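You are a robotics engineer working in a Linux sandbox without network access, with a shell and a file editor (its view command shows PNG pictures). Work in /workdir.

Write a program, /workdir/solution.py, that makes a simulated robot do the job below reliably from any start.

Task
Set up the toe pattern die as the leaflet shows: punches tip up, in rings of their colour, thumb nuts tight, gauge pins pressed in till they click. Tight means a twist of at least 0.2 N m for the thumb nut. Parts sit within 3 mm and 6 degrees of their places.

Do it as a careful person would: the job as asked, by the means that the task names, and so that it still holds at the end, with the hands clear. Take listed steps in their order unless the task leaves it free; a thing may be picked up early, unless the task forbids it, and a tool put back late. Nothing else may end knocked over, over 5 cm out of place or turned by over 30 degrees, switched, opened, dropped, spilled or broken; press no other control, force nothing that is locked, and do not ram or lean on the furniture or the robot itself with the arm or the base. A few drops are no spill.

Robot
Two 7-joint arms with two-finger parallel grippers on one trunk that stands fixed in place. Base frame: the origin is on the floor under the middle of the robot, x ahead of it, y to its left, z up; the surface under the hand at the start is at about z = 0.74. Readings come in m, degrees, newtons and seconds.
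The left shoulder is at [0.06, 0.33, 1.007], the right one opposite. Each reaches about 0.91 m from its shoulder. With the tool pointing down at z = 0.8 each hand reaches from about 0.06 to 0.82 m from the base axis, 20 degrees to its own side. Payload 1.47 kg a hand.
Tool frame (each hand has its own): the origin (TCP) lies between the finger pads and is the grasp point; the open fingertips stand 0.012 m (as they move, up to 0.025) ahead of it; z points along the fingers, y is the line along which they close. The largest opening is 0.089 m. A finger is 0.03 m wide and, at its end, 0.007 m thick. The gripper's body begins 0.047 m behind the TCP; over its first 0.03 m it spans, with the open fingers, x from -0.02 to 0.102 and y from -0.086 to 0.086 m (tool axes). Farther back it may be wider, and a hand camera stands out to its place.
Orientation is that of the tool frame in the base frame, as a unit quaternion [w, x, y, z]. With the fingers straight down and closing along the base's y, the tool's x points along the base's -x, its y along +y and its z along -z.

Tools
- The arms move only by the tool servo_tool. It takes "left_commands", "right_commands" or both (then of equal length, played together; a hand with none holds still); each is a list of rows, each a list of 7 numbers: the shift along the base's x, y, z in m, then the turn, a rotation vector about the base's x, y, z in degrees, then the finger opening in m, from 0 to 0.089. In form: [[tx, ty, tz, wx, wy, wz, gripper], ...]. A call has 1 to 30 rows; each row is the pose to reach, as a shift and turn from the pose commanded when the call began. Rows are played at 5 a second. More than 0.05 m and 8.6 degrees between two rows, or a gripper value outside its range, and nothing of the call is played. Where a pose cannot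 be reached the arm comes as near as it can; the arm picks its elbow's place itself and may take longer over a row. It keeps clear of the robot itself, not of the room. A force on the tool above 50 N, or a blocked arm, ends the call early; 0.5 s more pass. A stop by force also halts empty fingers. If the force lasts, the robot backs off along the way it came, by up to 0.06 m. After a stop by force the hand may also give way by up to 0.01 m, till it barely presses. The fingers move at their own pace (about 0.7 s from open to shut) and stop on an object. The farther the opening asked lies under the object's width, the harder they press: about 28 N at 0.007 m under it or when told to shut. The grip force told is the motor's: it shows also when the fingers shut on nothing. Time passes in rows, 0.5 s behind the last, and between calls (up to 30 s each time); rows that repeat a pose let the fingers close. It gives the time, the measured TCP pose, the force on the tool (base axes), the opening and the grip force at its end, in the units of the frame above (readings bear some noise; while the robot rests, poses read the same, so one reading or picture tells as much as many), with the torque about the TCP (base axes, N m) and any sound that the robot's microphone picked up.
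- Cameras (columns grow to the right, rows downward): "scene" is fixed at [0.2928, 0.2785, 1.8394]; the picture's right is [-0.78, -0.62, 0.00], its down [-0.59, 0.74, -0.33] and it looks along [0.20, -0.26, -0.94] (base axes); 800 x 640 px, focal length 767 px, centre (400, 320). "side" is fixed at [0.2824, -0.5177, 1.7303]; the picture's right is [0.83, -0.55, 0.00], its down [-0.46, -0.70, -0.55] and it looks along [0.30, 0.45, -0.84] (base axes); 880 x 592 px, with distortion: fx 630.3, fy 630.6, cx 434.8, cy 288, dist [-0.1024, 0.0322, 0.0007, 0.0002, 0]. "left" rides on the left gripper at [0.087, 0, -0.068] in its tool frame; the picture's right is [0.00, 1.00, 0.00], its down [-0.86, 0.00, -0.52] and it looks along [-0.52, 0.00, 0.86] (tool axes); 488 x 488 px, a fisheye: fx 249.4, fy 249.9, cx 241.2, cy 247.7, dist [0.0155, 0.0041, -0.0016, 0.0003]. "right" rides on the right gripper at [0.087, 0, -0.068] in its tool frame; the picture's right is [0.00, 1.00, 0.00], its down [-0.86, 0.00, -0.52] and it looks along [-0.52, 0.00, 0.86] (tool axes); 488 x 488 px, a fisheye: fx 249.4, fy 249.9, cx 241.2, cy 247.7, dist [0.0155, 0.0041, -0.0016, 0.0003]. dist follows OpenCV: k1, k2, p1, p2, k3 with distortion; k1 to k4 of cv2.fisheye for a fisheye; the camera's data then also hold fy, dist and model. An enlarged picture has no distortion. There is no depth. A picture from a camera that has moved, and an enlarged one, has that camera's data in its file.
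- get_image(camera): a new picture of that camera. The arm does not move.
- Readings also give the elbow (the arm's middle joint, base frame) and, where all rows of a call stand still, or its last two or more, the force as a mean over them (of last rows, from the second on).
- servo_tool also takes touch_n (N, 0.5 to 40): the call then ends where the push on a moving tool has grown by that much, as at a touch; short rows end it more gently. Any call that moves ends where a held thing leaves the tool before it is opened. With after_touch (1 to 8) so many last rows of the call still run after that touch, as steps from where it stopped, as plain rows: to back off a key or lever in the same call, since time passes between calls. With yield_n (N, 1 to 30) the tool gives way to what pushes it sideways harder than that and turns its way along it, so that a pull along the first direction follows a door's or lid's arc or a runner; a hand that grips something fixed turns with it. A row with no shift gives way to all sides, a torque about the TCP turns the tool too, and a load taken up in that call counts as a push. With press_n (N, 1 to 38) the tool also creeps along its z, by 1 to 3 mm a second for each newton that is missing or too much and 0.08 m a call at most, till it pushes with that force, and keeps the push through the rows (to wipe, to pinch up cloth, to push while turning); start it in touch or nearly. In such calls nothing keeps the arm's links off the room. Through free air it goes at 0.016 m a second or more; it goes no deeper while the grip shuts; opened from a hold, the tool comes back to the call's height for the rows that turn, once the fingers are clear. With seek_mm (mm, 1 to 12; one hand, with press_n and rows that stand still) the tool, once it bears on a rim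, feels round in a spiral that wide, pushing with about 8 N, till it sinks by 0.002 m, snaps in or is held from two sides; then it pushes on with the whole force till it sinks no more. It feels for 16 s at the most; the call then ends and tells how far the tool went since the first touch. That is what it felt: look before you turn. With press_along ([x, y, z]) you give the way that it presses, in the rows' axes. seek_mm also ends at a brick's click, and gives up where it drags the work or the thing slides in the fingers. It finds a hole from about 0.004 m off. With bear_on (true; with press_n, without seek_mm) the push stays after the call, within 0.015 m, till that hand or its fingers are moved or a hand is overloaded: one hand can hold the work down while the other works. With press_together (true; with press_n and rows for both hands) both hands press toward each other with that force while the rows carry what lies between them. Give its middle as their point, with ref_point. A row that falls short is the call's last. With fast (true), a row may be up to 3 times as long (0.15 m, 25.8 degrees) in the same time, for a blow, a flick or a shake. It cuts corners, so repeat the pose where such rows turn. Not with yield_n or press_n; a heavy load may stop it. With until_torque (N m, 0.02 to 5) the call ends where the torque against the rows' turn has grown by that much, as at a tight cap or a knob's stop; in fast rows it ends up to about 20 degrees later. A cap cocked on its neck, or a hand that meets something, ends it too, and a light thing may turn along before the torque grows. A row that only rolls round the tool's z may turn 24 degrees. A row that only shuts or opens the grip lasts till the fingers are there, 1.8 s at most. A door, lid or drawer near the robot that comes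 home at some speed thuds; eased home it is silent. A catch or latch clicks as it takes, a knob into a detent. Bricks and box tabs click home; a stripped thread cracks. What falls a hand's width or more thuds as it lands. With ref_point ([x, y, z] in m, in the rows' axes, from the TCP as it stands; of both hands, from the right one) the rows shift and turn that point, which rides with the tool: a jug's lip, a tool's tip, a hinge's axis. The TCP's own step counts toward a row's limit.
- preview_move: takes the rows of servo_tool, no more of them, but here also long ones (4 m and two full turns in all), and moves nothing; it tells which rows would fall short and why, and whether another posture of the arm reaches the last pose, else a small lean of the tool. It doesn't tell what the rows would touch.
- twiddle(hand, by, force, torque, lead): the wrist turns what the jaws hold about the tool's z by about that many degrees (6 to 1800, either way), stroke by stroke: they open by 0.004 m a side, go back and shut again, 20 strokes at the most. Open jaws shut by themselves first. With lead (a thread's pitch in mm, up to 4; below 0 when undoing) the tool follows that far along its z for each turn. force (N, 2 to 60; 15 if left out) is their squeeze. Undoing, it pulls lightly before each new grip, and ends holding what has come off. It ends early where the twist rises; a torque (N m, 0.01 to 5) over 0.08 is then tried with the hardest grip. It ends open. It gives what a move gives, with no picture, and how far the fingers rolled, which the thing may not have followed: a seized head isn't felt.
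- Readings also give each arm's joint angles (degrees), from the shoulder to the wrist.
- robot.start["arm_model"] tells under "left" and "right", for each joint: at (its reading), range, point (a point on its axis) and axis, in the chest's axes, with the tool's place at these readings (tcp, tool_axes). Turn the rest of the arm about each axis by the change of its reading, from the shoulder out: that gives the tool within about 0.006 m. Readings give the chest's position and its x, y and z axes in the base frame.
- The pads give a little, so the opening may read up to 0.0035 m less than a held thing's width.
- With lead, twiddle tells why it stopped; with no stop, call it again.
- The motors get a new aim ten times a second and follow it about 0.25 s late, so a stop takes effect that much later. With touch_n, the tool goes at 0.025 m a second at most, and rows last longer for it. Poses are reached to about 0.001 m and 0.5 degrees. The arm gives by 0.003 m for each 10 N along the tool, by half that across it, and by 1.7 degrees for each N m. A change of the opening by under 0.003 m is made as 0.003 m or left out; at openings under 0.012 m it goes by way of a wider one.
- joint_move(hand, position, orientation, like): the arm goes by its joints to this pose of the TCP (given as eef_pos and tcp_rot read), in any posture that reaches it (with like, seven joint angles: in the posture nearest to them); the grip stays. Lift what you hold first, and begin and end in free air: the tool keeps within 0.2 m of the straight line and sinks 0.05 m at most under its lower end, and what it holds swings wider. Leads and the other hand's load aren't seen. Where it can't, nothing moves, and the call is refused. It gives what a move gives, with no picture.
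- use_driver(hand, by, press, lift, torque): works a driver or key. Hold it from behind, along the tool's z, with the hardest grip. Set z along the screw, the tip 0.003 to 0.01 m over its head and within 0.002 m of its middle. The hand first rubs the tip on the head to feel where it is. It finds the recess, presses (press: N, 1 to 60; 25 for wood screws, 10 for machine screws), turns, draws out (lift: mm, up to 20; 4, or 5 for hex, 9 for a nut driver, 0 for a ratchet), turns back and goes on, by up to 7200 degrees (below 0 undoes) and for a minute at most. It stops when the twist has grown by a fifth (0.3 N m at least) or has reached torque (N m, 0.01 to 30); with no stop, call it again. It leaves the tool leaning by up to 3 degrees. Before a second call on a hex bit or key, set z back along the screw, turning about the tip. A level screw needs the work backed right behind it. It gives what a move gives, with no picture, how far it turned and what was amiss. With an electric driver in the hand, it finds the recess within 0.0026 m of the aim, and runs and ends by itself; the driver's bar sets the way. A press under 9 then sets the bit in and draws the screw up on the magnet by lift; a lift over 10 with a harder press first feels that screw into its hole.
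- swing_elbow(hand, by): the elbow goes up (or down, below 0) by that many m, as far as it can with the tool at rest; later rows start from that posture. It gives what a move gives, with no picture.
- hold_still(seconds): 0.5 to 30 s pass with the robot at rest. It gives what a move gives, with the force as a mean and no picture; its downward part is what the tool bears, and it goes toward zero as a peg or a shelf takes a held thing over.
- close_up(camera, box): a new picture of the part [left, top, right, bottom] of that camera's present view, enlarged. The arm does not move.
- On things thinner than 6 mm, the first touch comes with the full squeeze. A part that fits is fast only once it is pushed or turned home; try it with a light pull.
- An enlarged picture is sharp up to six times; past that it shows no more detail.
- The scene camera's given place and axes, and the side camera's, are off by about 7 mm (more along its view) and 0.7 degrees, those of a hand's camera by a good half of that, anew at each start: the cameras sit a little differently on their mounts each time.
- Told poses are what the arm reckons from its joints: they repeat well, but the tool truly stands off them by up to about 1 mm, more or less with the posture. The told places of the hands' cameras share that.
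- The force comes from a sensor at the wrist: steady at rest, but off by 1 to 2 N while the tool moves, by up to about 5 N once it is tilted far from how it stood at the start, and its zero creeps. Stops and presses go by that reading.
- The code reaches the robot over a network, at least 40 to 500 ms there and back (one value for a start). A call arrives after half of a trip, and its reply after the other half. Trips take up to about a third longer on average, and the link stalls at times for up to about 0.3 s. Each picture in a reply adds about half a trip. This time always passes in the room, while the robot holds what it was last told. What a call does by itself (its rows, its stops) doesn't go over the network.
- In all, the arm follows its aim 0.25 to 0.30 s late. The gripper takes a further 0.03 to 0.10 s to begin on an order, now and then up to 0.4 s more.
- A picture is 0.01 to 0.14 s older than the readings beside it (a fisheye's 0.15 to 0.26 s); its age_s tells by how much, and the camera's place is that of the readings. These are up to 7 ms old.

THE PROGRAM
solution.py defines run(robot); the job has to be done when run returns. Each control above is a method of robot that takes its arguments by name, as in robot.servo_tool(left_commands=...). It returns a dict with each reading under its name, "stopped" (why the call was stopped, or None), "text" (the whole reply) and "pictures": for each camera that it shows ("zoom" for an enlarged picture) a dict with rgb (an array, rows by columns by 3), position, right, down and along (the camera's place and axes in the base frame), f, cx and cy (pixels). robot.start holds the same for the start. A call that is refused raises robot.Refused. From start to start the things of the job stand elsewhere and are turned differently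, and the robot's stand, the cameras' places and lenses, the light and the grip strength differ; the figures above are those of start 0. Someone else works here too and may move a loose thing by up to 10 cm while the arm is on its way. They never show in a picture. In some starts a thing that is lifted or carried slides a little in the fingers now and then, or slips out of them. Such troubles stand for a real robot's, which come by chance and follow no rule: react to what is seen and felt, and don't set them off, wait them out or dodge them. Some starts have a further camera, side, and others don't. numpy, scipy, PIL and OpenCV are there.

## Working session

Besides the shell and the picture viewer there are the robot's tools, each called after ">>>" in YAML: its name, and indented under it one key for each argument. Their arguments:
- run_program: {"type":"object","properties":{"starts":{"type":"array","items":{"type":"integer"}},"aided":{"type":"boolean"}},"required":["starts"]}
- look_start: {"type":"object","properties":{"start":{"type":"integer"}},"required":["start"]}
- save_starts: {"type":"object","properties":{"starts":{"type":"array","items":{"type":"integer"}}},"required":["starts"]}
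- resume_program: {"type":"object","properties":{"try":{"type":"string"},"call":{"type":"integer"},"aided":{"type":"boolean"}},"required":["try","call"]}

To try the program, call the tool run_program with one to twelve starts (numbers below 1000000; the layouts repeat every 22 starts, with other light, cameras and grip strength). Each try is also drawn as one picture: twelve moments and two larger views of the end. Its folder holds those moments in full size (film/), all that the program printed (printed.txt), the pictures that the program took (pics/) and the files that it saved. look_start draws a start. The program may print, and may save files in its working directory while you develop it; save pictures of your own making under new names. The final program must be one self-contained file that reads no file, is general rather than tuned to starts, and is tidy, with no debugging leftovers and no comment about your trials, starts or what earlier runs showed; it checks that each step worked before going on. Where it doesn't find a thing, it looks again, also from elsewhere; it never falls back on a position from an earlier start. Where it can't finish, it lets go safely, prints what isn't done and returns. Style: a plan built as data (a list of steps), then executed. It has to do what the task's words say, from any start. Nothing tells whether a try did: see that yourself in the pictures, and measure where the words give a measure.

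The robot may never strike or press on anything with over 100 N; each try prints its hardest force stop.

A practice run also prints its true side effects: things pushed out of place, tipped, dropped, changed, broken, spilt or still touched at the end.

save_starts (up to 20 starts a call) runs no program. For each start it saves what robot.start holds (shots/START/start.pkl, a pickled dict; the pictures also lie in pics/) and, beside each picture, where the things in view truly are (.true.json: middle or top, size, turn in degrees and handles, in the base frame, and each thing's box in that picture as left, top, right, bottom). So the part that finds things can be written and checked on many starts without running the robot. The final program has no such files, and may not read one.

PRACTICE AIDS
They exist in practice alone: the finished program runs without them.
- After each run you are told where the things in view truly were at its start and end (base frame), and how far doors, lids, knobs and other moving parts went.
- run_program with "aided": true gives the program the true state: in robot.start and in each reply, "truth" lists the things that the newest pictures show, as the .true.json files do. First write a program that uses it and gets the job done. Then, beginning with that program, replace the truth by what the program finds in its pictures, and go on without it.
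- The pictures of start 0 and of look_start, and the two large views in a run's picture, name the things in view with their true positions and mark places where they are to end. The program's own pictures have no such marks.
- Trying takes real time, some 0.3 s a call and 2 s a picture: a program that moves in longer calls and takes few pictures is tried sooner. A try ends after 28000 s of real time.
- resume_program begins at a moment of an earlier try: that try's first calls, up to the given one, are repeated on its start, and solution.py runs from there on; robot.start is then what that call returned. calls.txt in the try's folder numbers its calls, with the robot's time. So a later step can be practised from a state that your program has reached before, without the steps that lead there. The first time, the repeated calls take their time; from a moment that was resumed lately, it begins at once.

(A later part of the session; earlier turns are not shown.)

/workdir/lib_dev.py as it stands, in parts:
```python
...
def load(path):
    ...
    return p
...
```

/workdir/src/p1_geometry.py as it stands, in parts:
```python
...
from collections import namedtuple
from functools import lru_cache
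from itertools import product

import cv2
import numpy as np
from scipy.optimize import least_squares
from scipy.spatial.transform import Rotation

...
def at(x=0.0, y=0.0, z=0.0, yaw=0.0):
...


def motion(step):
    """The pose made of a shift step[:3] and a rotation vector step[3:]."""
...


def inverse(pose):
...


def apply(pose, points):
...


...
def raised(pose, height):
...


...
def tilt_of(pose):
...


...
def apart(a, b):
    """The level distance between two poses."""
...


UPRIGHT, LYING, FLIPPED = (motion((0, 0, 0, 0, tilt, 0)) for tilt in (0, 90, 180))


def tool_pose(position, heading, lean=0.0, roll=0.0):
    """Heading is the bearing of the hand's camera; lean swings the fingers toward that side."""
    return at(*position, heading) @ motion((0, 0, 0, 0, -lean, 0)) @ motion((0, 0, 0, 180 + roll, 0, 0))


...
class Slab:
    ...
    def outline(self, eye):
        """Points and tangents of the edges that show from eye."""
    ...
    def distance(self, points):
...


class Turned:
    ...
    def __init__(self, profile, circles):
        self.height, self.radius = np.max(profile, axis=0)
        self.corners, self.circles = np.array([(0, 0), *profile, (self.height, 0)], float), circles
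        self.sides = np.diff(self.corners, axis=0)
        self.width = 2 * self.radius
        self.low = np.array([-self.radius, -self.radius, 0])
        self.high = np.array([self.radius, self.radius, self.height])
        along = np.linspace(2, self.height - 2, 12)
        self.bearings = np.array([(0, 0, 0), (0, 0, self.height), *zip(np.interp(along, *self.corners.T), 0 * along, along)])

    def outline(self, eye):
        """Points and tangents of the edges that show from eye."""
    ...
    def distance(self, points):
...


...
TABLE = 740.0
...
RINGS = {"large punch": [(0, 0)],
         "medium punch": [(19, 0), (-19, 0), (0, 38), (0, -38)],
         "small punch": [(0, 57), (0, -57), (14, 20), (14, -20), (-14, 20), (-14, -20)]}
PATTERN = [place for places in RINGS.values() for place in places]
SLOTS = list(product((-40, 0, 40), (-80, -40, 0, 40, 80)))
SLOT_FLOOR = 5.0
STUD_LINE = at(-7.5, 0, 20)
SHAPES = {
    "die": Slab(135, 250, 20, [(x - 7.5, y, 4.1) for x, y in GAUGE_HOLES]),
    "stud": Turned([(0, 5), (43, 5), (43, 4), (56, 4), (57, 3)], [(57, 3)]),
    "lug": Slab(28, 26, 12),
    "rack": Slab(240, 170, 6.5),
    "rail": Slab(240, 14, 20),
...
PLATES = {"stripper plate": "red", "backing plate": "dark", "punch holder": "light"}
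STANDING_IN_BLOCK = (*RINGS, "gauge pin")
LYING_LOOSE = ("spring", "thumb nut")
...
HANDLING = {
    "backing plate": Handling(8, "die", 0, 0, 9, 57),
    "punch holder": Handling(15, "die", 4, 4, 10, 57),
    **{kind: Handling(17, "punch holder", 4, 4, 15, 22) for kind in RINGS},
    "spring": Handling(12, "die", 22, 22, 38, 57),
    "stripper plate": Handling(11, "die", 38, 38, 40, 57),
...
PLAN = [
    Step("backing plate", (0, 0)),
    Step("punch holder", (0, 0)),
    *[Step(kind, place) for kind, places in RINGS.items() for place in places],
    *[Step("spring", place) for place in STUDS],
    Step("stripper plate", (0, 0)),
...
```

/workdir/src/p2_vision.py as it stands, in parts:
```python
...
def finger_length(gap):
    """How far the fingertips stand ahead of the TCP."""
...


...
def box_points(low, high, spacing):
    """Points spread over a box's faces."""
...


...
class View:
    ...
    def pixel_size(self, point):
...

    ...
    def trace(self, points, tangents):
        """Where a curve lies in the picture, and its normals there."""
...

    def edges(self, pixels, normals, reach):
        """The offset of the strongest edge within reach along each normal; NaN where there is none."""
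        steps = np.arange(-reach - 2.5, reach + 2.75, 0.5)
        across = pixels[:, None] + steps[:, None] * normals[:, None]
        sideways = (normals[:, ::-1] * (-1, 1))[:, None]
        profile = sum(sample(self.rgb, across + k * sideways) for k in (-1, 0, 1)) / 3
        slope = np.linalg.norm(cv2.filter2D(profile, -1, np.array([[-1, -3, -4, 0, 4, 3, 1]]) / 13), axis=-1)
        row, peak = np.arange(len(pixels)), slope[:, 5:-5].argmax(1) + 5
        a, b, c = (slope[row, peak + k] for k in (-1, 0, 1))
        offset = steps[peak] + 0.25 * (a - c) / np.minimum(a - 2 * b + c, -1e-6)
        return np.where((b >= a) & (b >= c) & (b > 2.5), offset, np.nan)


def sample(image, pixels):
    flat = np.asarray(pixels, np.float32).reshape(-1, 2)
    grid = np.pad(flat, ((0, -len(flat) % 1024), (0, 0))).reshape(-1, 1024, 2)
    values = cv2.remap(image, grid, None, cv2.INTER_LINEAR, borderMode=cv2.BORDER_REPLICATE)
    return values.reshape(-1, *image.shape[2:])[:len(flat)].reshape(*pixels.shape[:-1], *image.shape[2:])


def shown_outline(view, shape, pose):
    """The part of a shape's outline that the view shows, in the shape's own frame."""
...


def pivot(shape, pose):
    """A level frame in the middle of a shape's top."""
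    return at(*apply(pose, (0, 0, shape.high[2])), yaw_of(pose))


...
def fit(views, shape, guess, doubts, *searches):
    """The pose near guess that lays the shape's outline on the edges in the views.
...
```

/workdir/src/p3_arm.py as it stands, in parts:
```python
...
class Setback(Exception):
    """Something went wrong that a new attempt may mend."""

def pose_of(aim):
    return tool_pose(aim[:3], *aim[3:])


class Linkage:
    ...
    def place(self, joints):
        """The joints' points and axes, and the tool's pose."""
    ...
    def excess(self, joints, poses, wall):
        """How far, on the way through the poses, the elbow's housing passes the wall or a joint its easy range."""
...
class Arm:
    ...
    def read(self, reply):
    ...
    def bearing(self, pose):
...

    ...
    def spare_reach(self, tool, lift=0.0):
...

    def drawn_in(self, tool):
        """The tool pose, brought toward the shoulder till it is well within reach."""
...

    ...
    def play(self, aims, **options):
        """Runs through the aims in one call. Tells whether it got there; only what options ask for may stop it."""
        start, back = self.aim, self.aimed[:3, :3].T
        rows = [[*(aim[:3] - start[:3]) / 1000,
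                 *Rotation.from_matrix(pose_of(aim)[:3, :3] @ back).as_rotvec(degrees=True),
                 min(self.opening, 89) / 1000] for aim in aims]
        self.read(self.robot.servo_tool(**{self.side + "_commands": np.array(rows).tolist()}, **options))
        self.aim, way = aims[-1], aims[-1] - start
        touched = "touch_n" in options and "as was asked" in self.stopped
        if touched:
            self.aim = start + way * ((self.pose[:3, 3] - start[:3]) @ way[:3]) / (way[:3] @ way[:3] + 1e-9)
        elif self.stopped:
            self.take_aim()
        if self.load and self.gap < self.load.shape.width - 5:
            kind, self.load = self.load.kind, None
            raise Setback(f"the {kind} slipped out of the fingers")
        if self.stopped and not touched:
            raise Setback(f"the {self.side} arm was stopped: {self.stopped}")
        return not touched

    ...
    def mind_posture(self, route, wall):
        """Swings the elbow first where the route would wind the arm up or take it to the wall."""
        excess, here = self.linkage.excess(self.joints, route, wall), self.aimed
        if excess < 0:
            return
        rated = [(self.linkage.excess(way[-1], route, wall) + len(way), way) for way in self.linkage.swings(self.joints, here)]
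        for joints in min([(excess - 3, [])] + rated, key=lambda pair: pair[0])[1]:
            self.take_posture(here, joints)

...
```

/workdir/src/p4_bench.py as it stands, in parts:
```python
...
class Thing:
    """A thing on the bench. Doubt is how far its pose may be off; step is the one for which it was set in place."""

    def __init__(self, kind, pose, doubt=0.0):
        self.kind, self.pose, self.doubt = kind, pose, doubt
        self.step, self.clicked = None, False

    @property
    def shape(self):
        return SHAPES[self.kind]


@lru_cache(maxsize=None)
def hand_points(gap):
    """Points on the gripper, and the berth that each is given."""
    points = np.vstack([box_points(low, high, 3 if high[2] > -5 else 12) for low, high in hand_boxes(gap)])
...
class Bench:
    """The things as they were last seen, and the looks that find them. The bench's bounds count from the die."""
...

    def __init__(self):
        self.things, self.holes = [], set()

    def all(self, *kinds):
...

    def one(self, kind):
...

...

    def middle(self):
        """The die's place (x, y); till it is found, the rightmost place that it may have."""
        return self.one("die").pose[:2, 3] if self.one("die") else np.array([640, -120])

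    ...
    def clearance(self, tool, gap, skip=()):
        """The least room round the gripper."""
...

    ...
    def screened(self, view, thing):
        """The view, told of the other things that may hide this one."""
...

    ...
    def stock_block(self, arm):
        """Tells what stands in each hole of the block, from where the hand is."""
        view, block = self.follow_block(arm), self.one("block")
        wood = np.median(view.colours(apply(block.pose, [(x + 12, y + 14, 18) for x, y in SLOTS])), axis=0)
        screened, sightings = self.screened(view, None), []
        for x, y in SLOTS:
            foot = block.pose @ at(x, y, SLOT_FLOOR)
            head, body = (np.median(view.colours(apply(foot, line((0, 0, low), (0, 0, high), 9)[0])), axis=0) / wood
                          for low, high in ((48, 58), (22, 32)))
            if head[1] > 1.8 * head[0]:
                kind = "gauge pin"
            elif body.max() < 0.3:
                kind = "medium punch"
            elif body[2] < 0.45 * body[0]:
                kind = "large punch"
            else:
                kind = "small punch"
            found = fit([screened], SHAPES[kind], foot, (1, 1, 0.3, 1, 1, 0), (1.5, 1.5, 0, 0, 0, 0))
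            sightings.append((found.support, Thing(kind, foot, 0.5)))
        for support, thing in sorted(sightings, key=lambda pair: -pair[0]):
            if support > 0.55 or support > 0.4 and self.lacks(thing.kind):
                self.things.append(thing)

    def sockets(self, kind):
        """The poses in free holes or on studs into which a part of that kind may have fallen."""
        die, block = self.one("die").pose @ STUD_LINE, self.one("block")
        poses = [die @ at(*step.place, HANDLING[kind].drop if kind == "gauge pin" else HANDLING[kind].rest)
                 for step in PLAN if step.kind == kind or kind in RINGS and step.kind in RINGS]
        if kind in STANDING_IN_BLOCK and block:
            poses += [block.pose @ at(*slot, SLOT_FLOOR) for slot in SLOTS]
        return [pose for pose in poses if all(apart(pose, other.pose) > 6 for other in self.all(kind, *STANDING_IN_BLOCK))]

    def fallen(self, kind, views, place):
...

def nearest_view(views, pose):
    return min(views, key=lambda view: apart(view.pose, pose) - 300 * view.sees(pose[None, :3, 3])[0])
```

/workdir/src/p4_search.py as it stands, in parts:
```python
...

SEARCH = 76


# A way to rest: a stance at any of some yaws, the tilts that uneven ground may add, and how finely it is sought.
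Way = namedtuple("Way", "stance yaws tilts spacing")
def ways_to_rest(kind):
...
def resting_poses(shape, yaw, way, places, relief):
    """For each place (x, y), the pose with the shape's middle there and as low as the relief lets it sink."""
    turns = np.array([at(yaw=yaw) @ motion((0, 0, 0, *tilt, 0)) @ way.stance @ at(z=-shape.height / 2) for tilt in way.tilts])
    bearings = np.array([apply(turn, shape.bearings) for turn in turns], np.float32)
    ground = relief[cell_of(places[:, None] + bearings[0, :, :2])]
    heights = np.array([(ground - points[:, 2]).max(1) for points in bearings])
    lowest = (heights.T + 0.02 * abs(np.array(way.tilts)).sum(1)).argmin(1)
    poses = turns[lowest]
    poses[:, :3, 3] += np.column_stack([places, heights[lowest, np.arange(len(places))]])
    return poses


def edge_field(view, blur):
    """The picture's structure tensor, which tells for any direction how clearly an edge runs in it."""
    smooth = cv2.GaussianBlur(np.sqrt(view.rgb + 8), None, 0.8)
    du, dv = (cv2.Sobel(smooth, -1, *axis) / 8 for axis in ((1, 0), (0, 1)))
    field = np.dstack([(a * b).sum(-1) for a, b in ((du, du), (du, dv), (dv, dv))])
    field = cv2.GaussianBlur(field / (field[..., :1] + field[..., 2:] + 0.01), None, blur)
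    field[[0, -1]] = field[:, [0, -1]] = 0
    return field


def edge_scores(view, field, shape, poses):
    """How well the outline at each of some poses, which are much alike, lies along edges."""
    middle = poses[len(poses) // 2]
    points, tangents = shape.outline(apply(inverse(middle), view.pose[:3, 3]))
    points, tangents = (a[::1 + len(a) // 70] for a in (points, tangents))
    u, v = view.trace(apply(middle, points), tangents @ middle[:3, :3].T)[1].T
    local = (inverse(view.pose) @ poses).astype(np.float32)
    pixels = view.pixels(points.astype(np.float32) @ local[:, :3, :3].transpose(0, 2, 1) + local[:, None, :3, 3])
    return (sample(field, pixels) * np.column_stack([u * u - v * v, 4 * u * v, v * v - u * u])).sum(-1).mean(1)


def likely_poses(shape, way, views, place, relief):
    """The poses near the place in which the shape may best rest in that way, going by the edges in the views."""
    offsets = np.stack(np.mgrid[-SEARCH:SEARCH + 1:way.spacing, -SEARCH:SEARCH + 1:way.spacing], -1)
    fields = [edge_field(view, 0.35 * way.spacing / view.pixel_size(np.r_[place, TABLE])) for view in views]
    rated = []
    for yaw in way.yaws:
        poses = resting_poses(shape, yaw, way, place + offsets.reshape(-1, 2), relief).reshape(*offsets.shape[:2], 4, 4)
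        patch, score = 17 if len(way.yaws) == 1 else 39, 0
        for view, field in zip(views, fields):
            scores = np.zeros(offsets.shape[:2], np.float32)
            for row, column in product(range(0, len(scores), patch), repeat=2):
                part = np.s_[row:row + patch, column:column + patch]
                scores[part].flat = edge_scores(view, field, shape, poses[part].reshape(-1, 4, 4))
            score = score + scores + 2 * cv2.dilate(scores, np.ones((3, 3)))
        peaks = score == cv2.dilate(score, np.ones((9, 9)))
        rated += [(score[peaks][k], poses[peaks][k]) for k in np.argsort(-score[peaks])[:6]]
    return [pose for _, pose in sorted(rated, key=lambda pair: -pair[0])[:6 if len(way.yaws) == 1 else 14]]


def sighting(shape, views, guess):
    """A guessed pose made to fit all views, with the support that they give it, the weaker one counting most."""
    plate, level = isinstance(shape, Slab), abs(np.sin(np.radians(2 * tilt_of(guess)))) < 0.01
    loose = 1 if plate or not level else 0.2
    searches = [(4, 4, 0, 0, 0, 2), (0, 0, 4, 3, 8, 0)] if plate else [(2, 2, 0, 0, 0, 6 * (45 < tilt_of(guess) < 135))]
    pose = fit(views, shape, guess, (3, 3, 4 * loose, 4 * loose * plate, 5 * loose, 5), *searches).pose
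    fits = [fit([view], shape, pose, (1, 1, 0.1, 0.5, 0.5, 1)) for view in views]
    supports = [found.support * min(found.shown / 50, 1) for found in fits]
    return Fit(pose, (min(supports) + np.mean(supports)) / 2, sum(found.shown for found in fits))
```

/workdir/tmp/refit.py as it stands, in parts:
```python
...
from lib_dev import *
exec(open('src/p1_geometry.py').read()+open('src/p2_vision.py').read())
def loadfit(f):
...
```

View /workdir/tmp/a.png

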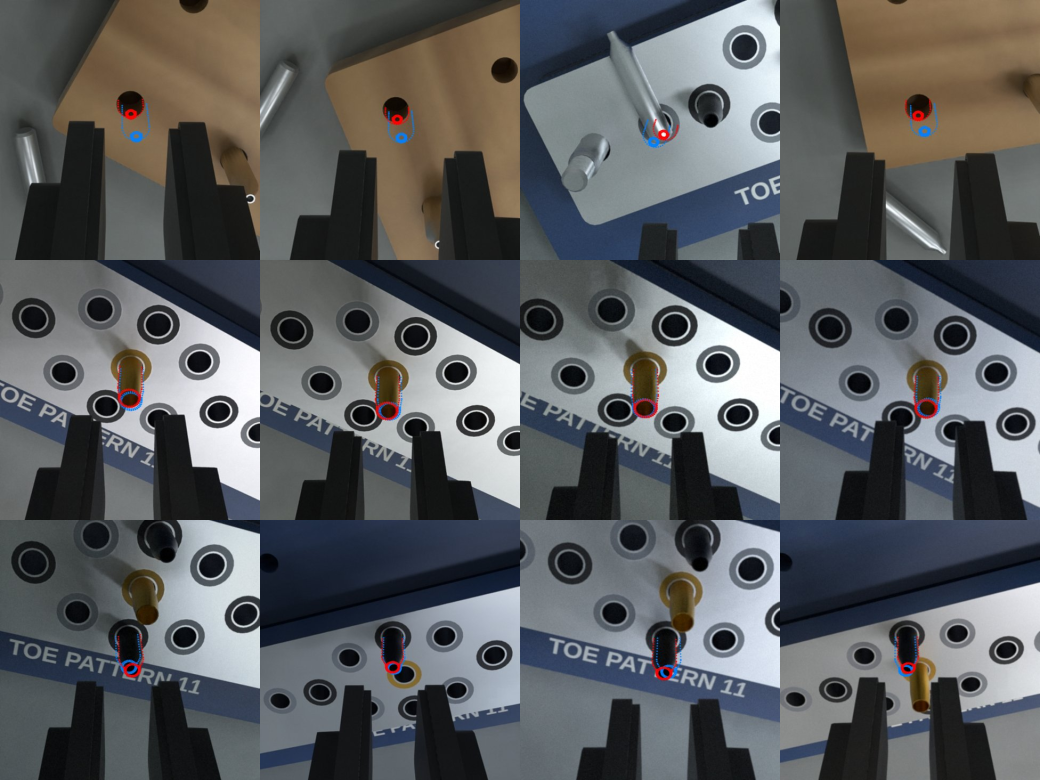

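```bash
cd /workdir && rm -rf src_v3 && cp -r src src_v3 && python3 - <<'E'
import re
def sub(f,a,b,n=1):
    s=open(f).read(); assert s.count(a)>=1,(f,a); open(f,'w').write(s.replace(a,b) if n==0 else s.replace(a,b,n))
f='src/p1_geometry.py'
sub(f,'''from functools import lru_cache
''','''from functools import cached_property, lru_cache
''')
sub(f,'''import numpy as np
from scipy.optimize''','''import numpy as np
from scipy.ndimage import maximum_filter1d
from scipy.optimize''')
sub(f,'''UPRIGHT, LYING, FLIPPED = (motion((0, 0, 0, 0, tilt, 0)) for tilt in (0, 90, 180))
''','''def tipped(tilt):
    return motion((0, 0, 0, 0, tilt, 0))


UPRIGHT, LYING, FLIPPED = 0, 90, 180


def stance_of(pose):
    return 90 * round(tilt_of(pose) / 90)
''')
sub(f,'''    return at(*position, heading) @ motion((0, 0, 0, 0, -lean, 0)) @ motion((0, 0, 0, 180 + roll, 0, 0))''',
'''    return at(*position, heading) @ tipped(-lean) @ motion((0, 0, 0, 180 + roll, 0, 0))''')
sub(f,'''        self.width = 2 * self.radius
''','''        self.width, self.waist = 2 * self.radius, [z for z, radius in profile if radius == self.radius]
''')

f='src/p2_vision.py'
sub(f,'''        return np.where((b >= a) & (b >= c) & (b > 2.5), offset, np.nan)
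''','''        return np.where((b >= a) & (b >= c) & (b > 2.5), offset, np.nan)

    @cached_property
    def grain(self):
        """The picture's structure tensor, which tells for any direction how clearly an edge runs in it."""
        smooth = cv2.GaussianBlur(np.sqrt(self.rgb + 8), None, 0.8)
        du, dv = (cv2.Sobel(smooth, -1, *axis) / 8 for axis in ((1, 0), (0, 1)))
        tensor = np.dstack([(a * b).sum(-1) for a, b in ((du, du), (du, dv), (dv, dv))])
        return cv2.GaussianBlur(tensor / (tensor[..., :1] + tensor[..., 2:] + 0.01), None, 1.0)
''')
sub(f,'''def pivot(shape, pose):''','''def alignment(grain, pixels, normals):
    """For each pixel, from 1 where an edge runs square to its normal to -1 where one runs along it."""
    u, v = normals.T
    return (sample(grain, pixels) * np.column_stack([u * u - v * v, 4 * u * v, v * v - u * u])).sum(-1)


def clarity(view, shape, pose):
    """How clearly edges run along the two less clear quarters of an outline. Grain and lettering give about 0."""
    points, tangents = shown_outline(view, shape, pose)
    if len(points) < 12:
        return 0.0
    pixels, normals = view.trace(apply(pose, points), tangents @ pose[:3, :3].T)
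    scores, offsets = alignment(view.grain, pixels, normals), pixels - pixels.mean(0)
    quarters = (offsets @ np.linalg.svd(offsets, full_matrices=False)[2].T > 0) @ (1, 2)
    return np.mean(sorted(scores[quarters == k].mean() for k in set(quarters))[:2]) * min(len(points) / 50, 1)


def pivot(shape, pose):''')

f='src/p3_arm.py'
sub(f,'''def pose_of(aim):''','''class Loss(Setback):
    """A part is not where it was thought to be."""

    def __init__(self, thing, how):
        super().__init__(f"the {thing.kind} {how}")
        self.thing = thing


def pose_of(aim):''')
sub(f,'''        if self.load and self.gap < self.load.shape.width - 5:
            kind, self.load = self.load.kind, None
            raise Setback(f"the {kind} slipped out of the fingers")
''','''        if self.load and self.gap < 0.4 * self.load.shape.width:
            thing, self.load = self.load, None
            thing.pose = self.pose @ self.hold
            raise Loss(thing, "slipped out of the fingers")
''')
sub(f,'''        excess, here = self.linkage.excess(self.joints, route, wall), self.aimed
''','''        excess, here = self.linkage.excess(self.joints, route, wall), self.drawn_in(raised(self.aimed, 15))
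''')

f='src/p4_bench.py'
sub(f,'''    """A thing on the bench. Doubt is how far its pose may be off; step is the one for which it was set in place."""

    def __init__(self, kind, pose, doubt=0.0):
        self.kind, self.pose, self.doubt = kind, pose, doubt
        self.step, self.clicked = None, False

    @property
    def shape(self):
        return SHAPES[self.kind]
''','''    """A thing on the bench. Doubt is how far its pose may be off; step is the one for which it was set in place."""

    def __init__(self, kind, pose, doubt=0.0, astray=False):
        self.kind, self.pose, self.doubt, self.astray = kind, pose, doubt, astray
        self.step, self.fast = None, False

    @property
    def shape(self):
        return SHAPES[self.kind]

    @property
    def centre(self):
        return apply(self.pose, (0, 0, self.shape.height / 2))
''')
sub(f,'''    def __init__(self):
        self.things, self.holes = [], set()
''','''    def __init__(self, things=()):
        self.things, self.holes = list(things), set()
        self.tried, self.mirages = [], []
''')
sub(f,'''    def middle(self):''','''    def without(self, thing):
        return Bench(other for other in self.things if other is not thing)

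    def middle(self):''')
sub(f,'''        for x, y in SLOTS:
            foot = block.pose @ at(x, y, SLOT_FLOOR)
            head,''','''        for foot in self.vacant([block.pose @ at(*slot, SLOT_FLOOR) for slot in SLOTS], STANDING_IN_BLOCK):
            head,''')
s=open(f).read()
a=s.index('    def sockets(self, kind):'); b=s.index('def nearest_view')
s=s[:a]+'''    def vacant(self, poses, kinds):
        return [pose for pose in poses if all(apart(pose, at(*other.centre)) > 8 for other in self.all(*kinds))]

    def sockets(self, kind):
        """The poses in free holes or on studs into which a part of that kind may have fallen."""
        die, block, handling = self.one("die").pose @ STUD_LINE, self.one("block"), HANDLING[kind]
        heights = np.arange(handling.seat, (handling.mouth if handling.push else handling.rest) + 1, 2)
        places = PATTERN if kind in RINGS else [step.place for step in PLAN if step.kind == kind]
        poses = [die @ at(*place, z) for place, z in product(places, heights)]
        if kind not in STANDING_IN_BLOCK:
            return self.vacant(poses, [kind])
        return self.vacant(poses + [block.pose @ at(*slot, SLOT_FLOOR) for slot in SLOTS if block], STANDING_IN_BLOCK)

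    def sightings(self, kind, views, guesses):
        """What the views make of guesses at where a lost part is, the clearest first, as (clarity, thing)."""
        shape, views, rated = SHAPES[kind], [self.screened(view, None) for view in views], []
        alike = [other for other in self.all(*HANDLING) if type(other.shape) is type(shape)]
        for guess in guesses:
            thing = Thing(kind, settled(shape, views, guess), 1, astray=True)
            if all(other.shape.distance(apply(inverse(other.pose), thing.centre)) > 0 for other in alike):
                doubts = sum(np.linalg.norm(thing.centre - mirage) < 4 for mirage in self.mirages)
                rated.append((np.mean([clarity(view, shape, thing.pose) for view in views]) - 0.06 * doubts, thing))
        return sorted(rated, key=lambda pair: -pair[0])

    def leads(self, kind, views, place):
        """The few likeliest sightings of a lost part round a place (x, y)."""
        relief = cv2.dilate(self.relief(), np.ones((5, 5) if kind in PLATES else (1, 1)))
        guesses = [pose for way in ways_to_rest(kind) for pose in likely_poses(SHAPES[kind], way, views, place, relief)]
        guesses += [pose for pose in self.sockets(kind) if apart(pose, at(*place)) < SEARCH]
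        leads = []
        for score, thing in self.sightings(kind, views, guesses):
            if score > 0.18 and all(np.linalg.norm(thing.centre - lead.centre) > 6 for lead in leads):
                leads.append(thing)
        return leads[:3]


'''+s[b:]
open(f,'w').write(s)

f='src/p4_search.py'
s=open(f).read()
s=s.replace('''SEARCH = 76


# A way''','''SEARCH = 76

# A way''')
s=s.replace("@ way.stance @","@ tipped(way.stance) @")
a=s.index('def edge_field'); b=s.index('def likely_poses')
s=s[:a]+'''def edge_scores(view, grain, shape, poses):
    """How well the outline at each of some poses, which are much alike, lies along edges."""
    middle = poses[len(poses) // 2]
    points, tangents = shape.outline(apply(inverse(middle), view.pose[:3, 3]))
    points, tangents = (a[::1 + len(a) // 70] for a in (points, tangents))
    _, normals = view.trace(apply(middle, points), tangents @ middle[:3, :3].T)
    local = (inverse(view.pose) @ poses).astype(np.float32)
    pixels = view.pixels(points.astype(np.float32) @ local[:, :3, :3].transpose(0, 2, 1) + local[:, None, :3, 3])
    return alignment(grain, pixels, normals).mean(1)


'''+s[b:]
s=s.replace('''    fields = [edge_field(view, 0.35 * way.spacing / view.pixel_size(np.r_[place, TABLE])) for view in views]
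''','''    blurs = [0.25 * way.spacing / view.pixel_size(np.r_[place, TABLE]) for view in views]
    grains = [np.pad(cv2.GaussianBlur(view.grain, None, blur)[1:-1, 1:-1], ((1, 1), (1, 1), (0, 0)))
              for view, blur in zip(views, blurs)]
''')
s=s.replace("for view, field in zip(views, fields)","for view, grain in zip(views, grains)").replace("edge_scores(view, field,","edge_scores(view, grain,")
a=s.index('def sighting')
s=s[:a]+'''def settled(shape, views, guess):
    """A guessed pose made to fit the views. A part that rests level keeps its height."""
    if isinstance(shape, Slab):
        return fit(views, shape, guess, (3, 3, 4, 4, 5, 5), (4, 4, 0, 0, 0, 2), (0, 0, 4, 3, 8, 0)).pose
    slanted, turns = abs(tilt_of(guess) - stance_of(guess)) > 2, stance_of(guess) == LYING
    return fit(views, shape, guess, (3, 3, 0.1 + 4 * slanted, 0, 0.2 + 5 * slanted, 5 * turns), (2, 2, 0, 0, 0, 6 * turns)).pose


def both_ends(thing):
    """The thing's pose and, where it lies on its side, that pose turned end for end."""
    other_way = thing.pose @ motion((0, 0, thing.shape.height, 180, 0, 0))
    return [thing.pose, other_way] if stance_of(thing.pose) == LYING else [thing.pose]
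'''
open(f,'w').write(s)
E
cat > src/p5_planner.py <<'E'


# ---------------------------------------------------------------- choosing how to hold and set a part

# A goal is a place for a part: its resting poses there, all as good as each other; how high over them the part may
# be let go and where it starts to go in; the thing that the place is measured from; the step that it completes.
Goal = namedtuple("Goal", "poses drop mouth guide step", defaults=[0, None, None])
Grip = namedtuple("Grip", "style cost gap tool")
Grasp = namedtuple("Grasp", "cost arm thing grip opening")
Setting = namedtuple("Setting", "cost pose drop")
LOOK_HEIGHT, HOVER = 45, 22
LEANS = (0, 2, 4, *range(7, 56, 4), -2, -4, *range(-7, -36, -4))


def open_gap(width):
    return width + (16 if width > 10 else 12)


def release_gap(width):
    return width + (8 if width > 10 else 5)


def headings(kind):
    return (-90, 90) if kind in PLATES else range(0, 360, 15)


def turned_round(kind, pose):
    """The poses in which a part looks as it does in this one."""
    return np.array([pose @ at(yaw=heading - headings(kind)[0]) for heading in headings(kind)])


def grips_from_above(kind, bite):
    """Ways (cost, gap, tool pose) to hold a part that stands at the origin."""
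    shape = SHAPES[kind]
    depths = {bite: 0} if bite < shape.height - 1.2 else {bite: 0, shape.height - 1.2: bite - shape.height + 1.2}
    depths.update({bite - 5: 15} if kind in STANDING_IN_BLOCK else {})
    for lean, depth, offset in product(LEANS, depths, (0,) if kind in PLATES else (0, -5, 5)):
        tips = tool_pose((0, 0, shape.height - depth), 0, lean)
        yield (abs(offset) / 5 + depths[depth], shape.width,
               tips @ at(np.clip(lean / 4, -11, 11) + offset, 0, -finger_length(shape.width)))
    if kind == "punch holder":
        # Held across two opposite edges, it stays level in a hand that reaches farther by leaning sideways.
        across, roll = np.hypot(shape.width, shape.height), np.degrees(np.arctan2(shape.height, shape.width))
        for side in (-1, 1):
            yield 10, across, tool_pose((0, 0, shape.height / 2), 0, 0, side * roll) @ at(z=6 - finger_length(across))


def grips_lying(shape):
    """Ways (cost, gap, tool pose) to hold a round part whose axis lies along x: by its waist, or by its two ends."""
    low, high = shape.waist
    waist = np.outer(np.arange(low, high, 0.25), (1, 0, 0))
    for heading, lean, x in product((0, 180), (-30, -25, -20, 0, 15, 30), np.arange(low - 10, high + 10, 2)):
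        depth = min(shape.radius - 1.3, 9) - 12 * abs(np.sin(np.radians(lean)))
        tips = tool_pose((x, 0, -depth), heading, lean)
        along, _, beyond = apply(inverse(tips), waist).T
        held = waist[(abs(along) < 12) & (beyond < 0), 0]
        if len(held) >= 20:
            yield (60 / np.ptp(held) + abs(held.mean() - (low + high) / 2) / 4, shape.width,
                   tips @ at(z=-finger_length(shape.width)))
    for heading, y in product((-90, 90), (0, -5, 5, -9, 9)):
        tips = tool_pose((shape.height / 2, y, -2.2), heading)
        yield 15 + abs(y) / 2, shape.height, tips @ at(z=-finger_length(shape.height))


@lru_cache(maxsize=None)
def grips(kind, stance):
    """The ways to hold a part in that stance, as tool poses in its own frame. Those of one style differ only in heading."""
    shape, bite = SHAPES[kind], HANDLING[kind].bite
    if stance == LYING:
        styles, frames = grips_lying(shape), [tipped(-LYING)]
    elif stance == FLIPPED:
        styles, frames = grips_from_above(kind, bite + 2), turned_round(kind, at(z=shape.height) @ tipped(FLIPPED))
    else:
        styles, frames = grips_from_above(kind, bite), [at(yaw=heading) for heading in headings(kind)]
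    return [Grip((stance, style), cost, gap, frame @ tool) for style, (cost, gap, tool) in enumerate(styles) for frame in frames]


def strain(bench, arm, tools, lift):
    """How awkward each tool pose is for the arm, there and lifted; infinite where it is out of the arm's range.

    Poses like those already tried in this step count as awkward, so that a new attempt goes another way.
    """
    spare = np.minimum(arm.spare_reach(tools), arm.spare_reach(tools, lift))
    winding, tilt = arm.winding(tools), 180 - tilt_of(tools)
    able = ((spare > 0) & (tilt < 73) & (winding < np.minimum(160, 300 - 3.2 * tilt))
            & (tools[:, 2, 0] > -0.6) & (abs(tools[:, 2, 1]) < 0.45)
            & (arm.outward * (tools[:, 1, 3] - bench.middle()[1]) > -190))
    repeats = sum((abs(tools - tried) < (0.3, 0.3, 0.3, 12)).all((1, 2)) for tried in bench.tried)
    return np.where(able, tilt / 4 + winding / 40 + np.maximum(12 - spare, 0) / 2 + 3 * repeats, np.inf)


def best_setting(bench, arm, thing, hold, gap, goal, budget=np.inf):
    """The best way to set a part, held so, on the goal; None where the hand has no room or reach."""
    tools = goal.poses @ inverse(hold)
    costs = strain(bench, arm, tools, goal.mouth + HOVER)
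    if goal.step:
        costs[tilt_of(tools) < 180 - 36] = np.inf
    best = None
    for k in np.argsort(costs):
        for drop in np.linspace(0, goal.drop, 1 + int(np.ceil(goal.drop / 3))):
            if costs[k] + drop / 2 >= budget:
                break
            room = bench.clearance(raised(tools[k], drop), release_gap(gap), [thing])
            if room > 0.8:
                room = min(room, bench.clearance(raised(tools[k], drop), gap, [thing]))
            cost = costs[k] + drop / 2 + 3 * max(0, 2.5 - room)
            if room > 0.8 and cost < budget:
                best, budget = Setting(cost, goal.poses[k], drop), cost
    return best


def best_opening(bench, thing, grip):
    """How far to open the fingers on the way to a grip, and what the lack of room costs: infinite where there is none."""
    tool = thing.pose @ grip.tool
    shut = bench.clearance(tool, grip.gap, [thing])
    for opening, cost in ((open_gap(grip.gap), 0), (release_gap(grip.gap), 12)):
        room = shut
        for height in (0, 25):
            if room > 0.5:
                room = min(room, bench.clearance(raised(tool, height), opening, [thing]))
        if room > 0.5:
            return opening, cost + 3 * max(0, 2.5 - room)
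    return None, np.inf


def best_grasp(bench, arms, things, goal=None):
    """The best grasp on one of the things that also lets it be set on the goal; None where there is none."""
    ways = []
    for thing, arm in product(things, arms):
        choice = [grip for grip in grips(thing.kind, stance_of(thing.pose))
                  if grip.gap == thing.shape.width or not (goal and goal.step)]
        costs = strain(bench, arm, thing.pose @ np.array([grip.tool for grip in choice]), LOOK_HEIGHT)
        costs += apart(thing.pose, at(*arm.shoulder)) / 200
        ways += [(cost + grip.cost, arm, thing, grip) for cost, grip in zip(costs, choice) if cost < np.inf]
    best, budget, settings = None, np.inf, {}
    for cost, arm, thing, grip in sorted(ways, key=lambda way: way[0]):
        if cost >= budget:
            break
        if goal:
            if (arm, grip.style) not in settings:
                settings[arm, grip.style] = best_setting(bench, arm, thing, inverse(grip.tool), grip.gap, goal, budget - cost)
            cost += settings[arm, grip.style].cost if settings[arm, grip.style] else np.inf
        if cost < budget:
            opening, tightness = best_opening(bench, thing, grip)
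            if cost + tightness < budget:
                budget = cost + tightness
                best = Grasp(budget, arm, thing, grip, opening)
    return best


def roomiest(bench, thing, poses, under=()):
    """Of the poses within easy reach, a few that lie apart and give the thing the most room."""
    points, chosen = box_points(thing.shape.low, thing.shape.high, 10), []
    rooms = [bench.room(apply(pose, points), np.zeros(len(points)), [thing, *under]) for pose in poses]
    handy = at(500, bench.middle()[1])
    for room, pose in sorted(zip(rooms, poses), key=lambda pair: apart(pair[1], handy) / 20 - pair[0]):
        if room > 12 and len(chosen) < 4 and all(apart(pose, other) > 55 for other in chosen):
            chosen.append(pose)
    return chosen


def bare_spots(bench):
    return [at(x, bench.middle()[1] + y, TABLE) for x in range(410, 640, 30) for y in range(-150, 151, 30)]


def stands(bench, thing):
    """Goals at which the thing can stand for a while: in the block or on the rack, else on the bare bench."""
    block, rack, goals = bench.one("block"), bench.one("rack"), []
    if block and thing.kind in STANDING_IN_BLOCK:
        holes = roomiest(bench, thing, [block.pose @ at(*slot, SLOT_FLOOR) for slot in bench.holes], [block])
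        goals = [Goal(turned_round(thing.kind, pose), 6, 13, block) for pose in holes]
    poses = roomiest(bench, thing, [rack.pose @ at(z=20)], bench.all("rack", "rail")) if rack and thing.kind in PLATES else []
    return goals + [Goal(turned_round(thing.kind, pose), 3) for pose in poses + roomiest(bench, thing, bare_spots(bench))]


def beds(bench, thing):
    """Goals at which a round thing can lie on its side on the bare bench."""
    if thing.kind in PLATES:
        return []
    lying = at(z=thing.shape.radius) @ tipped(LYING) @ at(z=-thing.shape.height / 2)
    return [Goal(turned_round(thing.kind, spot @ at(yaw=yaw) @ lying), 3)
            for spot, yaw in product(roomiest(bench, thing, bare_spots(bench)), (0, 90, -90, 180))]


def detour(bench, arms, thing, goal):
    """A grasp and a stopover that bring the thing nearer to the goal: stood up, or laid where it can be stood up."""
    upright, others = stands(bench, thing), bench.without(thing)
    stopovers = [(stand, [goal]) for stand in upright]
    if stance_of(thing.pose) != UPRIGHT:
        stopovers += [(bed, upright) for bed in beds(bench, thing)]
    for stopover, onward in stopovers:
        grasp = best_grasp(bench, arms, [thing], stopover)
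        if grasp and any(best_grasp(others, arms, [Thing(thing.kind, stopover.poses[0])], place) for place in onward):
            return grasp, stopover
    return None


def clearing(bench, arms, thing):
    """A grasp and a stopover that take a neighbour out of the fingers' way to the thing."""
    covered = bench.one("stripper plate") and bench.one("stripper plate").step
    near = [other for other in bench.all(*STANDING_IN_BLOCK, *LYING_LOOSE)
            if other is not thing and not (covered and other.step) and apart(other.pose, at(*thing.centre)) < 70]
    near.sort(key=lambda other: (not best_grasp(bench.without(other), arms, [thing]), apart(other.pose, at(*thing.centre))))
    for other in near:
        for stand in stands(bench, other):
            grasp = best_grasp(bench, arms, [other], stand)
            if grasp:
                return grasp, stand
    return None


def choose_move(bench, arms, things, goal):
    """A grasp and where it takes its part: to the goal if it can, else to a stopover."""
    grasp = best_grasp(bench, arms, things, goal)
    if grasp:
        return grasp, goal
    for thing in things:
        move = best_grasp(bench, arms, [thing]) and detour(bench, arms, thing, goal) or clearing(bench, arms, thing)
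        if move:
            return move
    raise Setback(f"the hands cannot get at the {things[0].kind}")


def best_approach(arms, thing, depth, gap):
    """An arm and the most upright tool pose that brings the fingertips to that depth under the middle of a part's top."""
    point = thing.pose[:3, 3] + (0, 0, thing.shape.height - depth)
    for lean in range(45):
        # Fingers that push while they lean do it with their lowest edge.
        tips = at(0 if gap else min(3 * lean, 10), 0, -finger_length(gap))
        tools = {arm: tool_pose(point, arm.bearing(thing.pose), lean) @ tips for arm in arms}
        arm = max(arms, key=lambda arm: arm.spare_reach(tools[arm]))
        if arm.spare_reach(tools[arm], 8) > (4 if gap else 10):
            return arm, tools[arm]
    raise Setback(f"the {thing.kind} is out of reach")
E
cat tmp/world.py
```

```text
import sys,pickle,json,glob,time; sys.path.insert(0,'.')
exec(''.join(open(f).read() for f in sorted(glob.glob('src/p[1-9]*.py'))))
import time as _time, pickle as _pickle
_s=open('src/devrun.py').read(); exec(_s[:_s.index('def _save')])
EXTRA={5:[('punch holder',at(661,337,760,21)),('thumb nut',at(514.6,-281,740))],17:[('thumb nut',at(741,-496,740))]}
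def world(run,k=0):
    n,st=pickle.load(open(glob.glob(f'runs/{run}/state{k:02d}.pkl')[0],'rb')); job=_build(st,{},None)
    if run.startswith('017'): job.bench.things+=[Thing(a,b,1.5) for a,b in EXTRA.get(int(run.split('start')[1]),[])]
    return job
def goal_of(job,step):
    h=HANDLING[step.kind]
    return Goal(turned_round(step.kind, job.seat(step, h.rest)), h.drop - h.rest, h.mouth - h.rest, job.bench.one(h.guide), 36)
def simulate(job,only=None,verbose=False):
    b=job.bench; out=[]
    for step in PLAN:
        goal=goal_of(job,step)
        for _ in range(3):
            if only and step.kind not in only: th=b.loose(step.kind)[0]; break
            try: g,pl=choose_move(b,job.arms,b.loose(step.kind),goal)
            except Setback:
                out.append(step.kind[:2]+'--NONE'+str([x.pose[:2,3].round().tolist() for x in b.loose(step.kind)])); th=max(b.loose(step.kind),key=lambda x:x.pose[0,3]); break
            st=best_setting(b,g.arm,g.thing,inverse(g.grip.tool),g.grip.gap,pl); a=180-tilt_of(g.thing.pose@g.grip.tool); th=g.thing
            out.append(f"{step.kind[:2]}{g.arm.side[0].upper()}{a:.0f}/{st.drop:.0f}"+(f"({g.cost:.0f})" if g.cost>20 else '')+('' if pl is goal else '>>'))
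            th.pose=st.pose
            if pl is goal: break
        th.pose,th.step,th.doubt=goal.poses[0],step,0
    return ' '.join(out)
if __name__=='__main__':
    for run in sys.argv[1:]:
        t=time.time(); print(run,simulate(world(run),(*PLATES,*LYING_LOOSE,'gauge pin')),f'{time.time()-t:.0f}s',flush=True)
```

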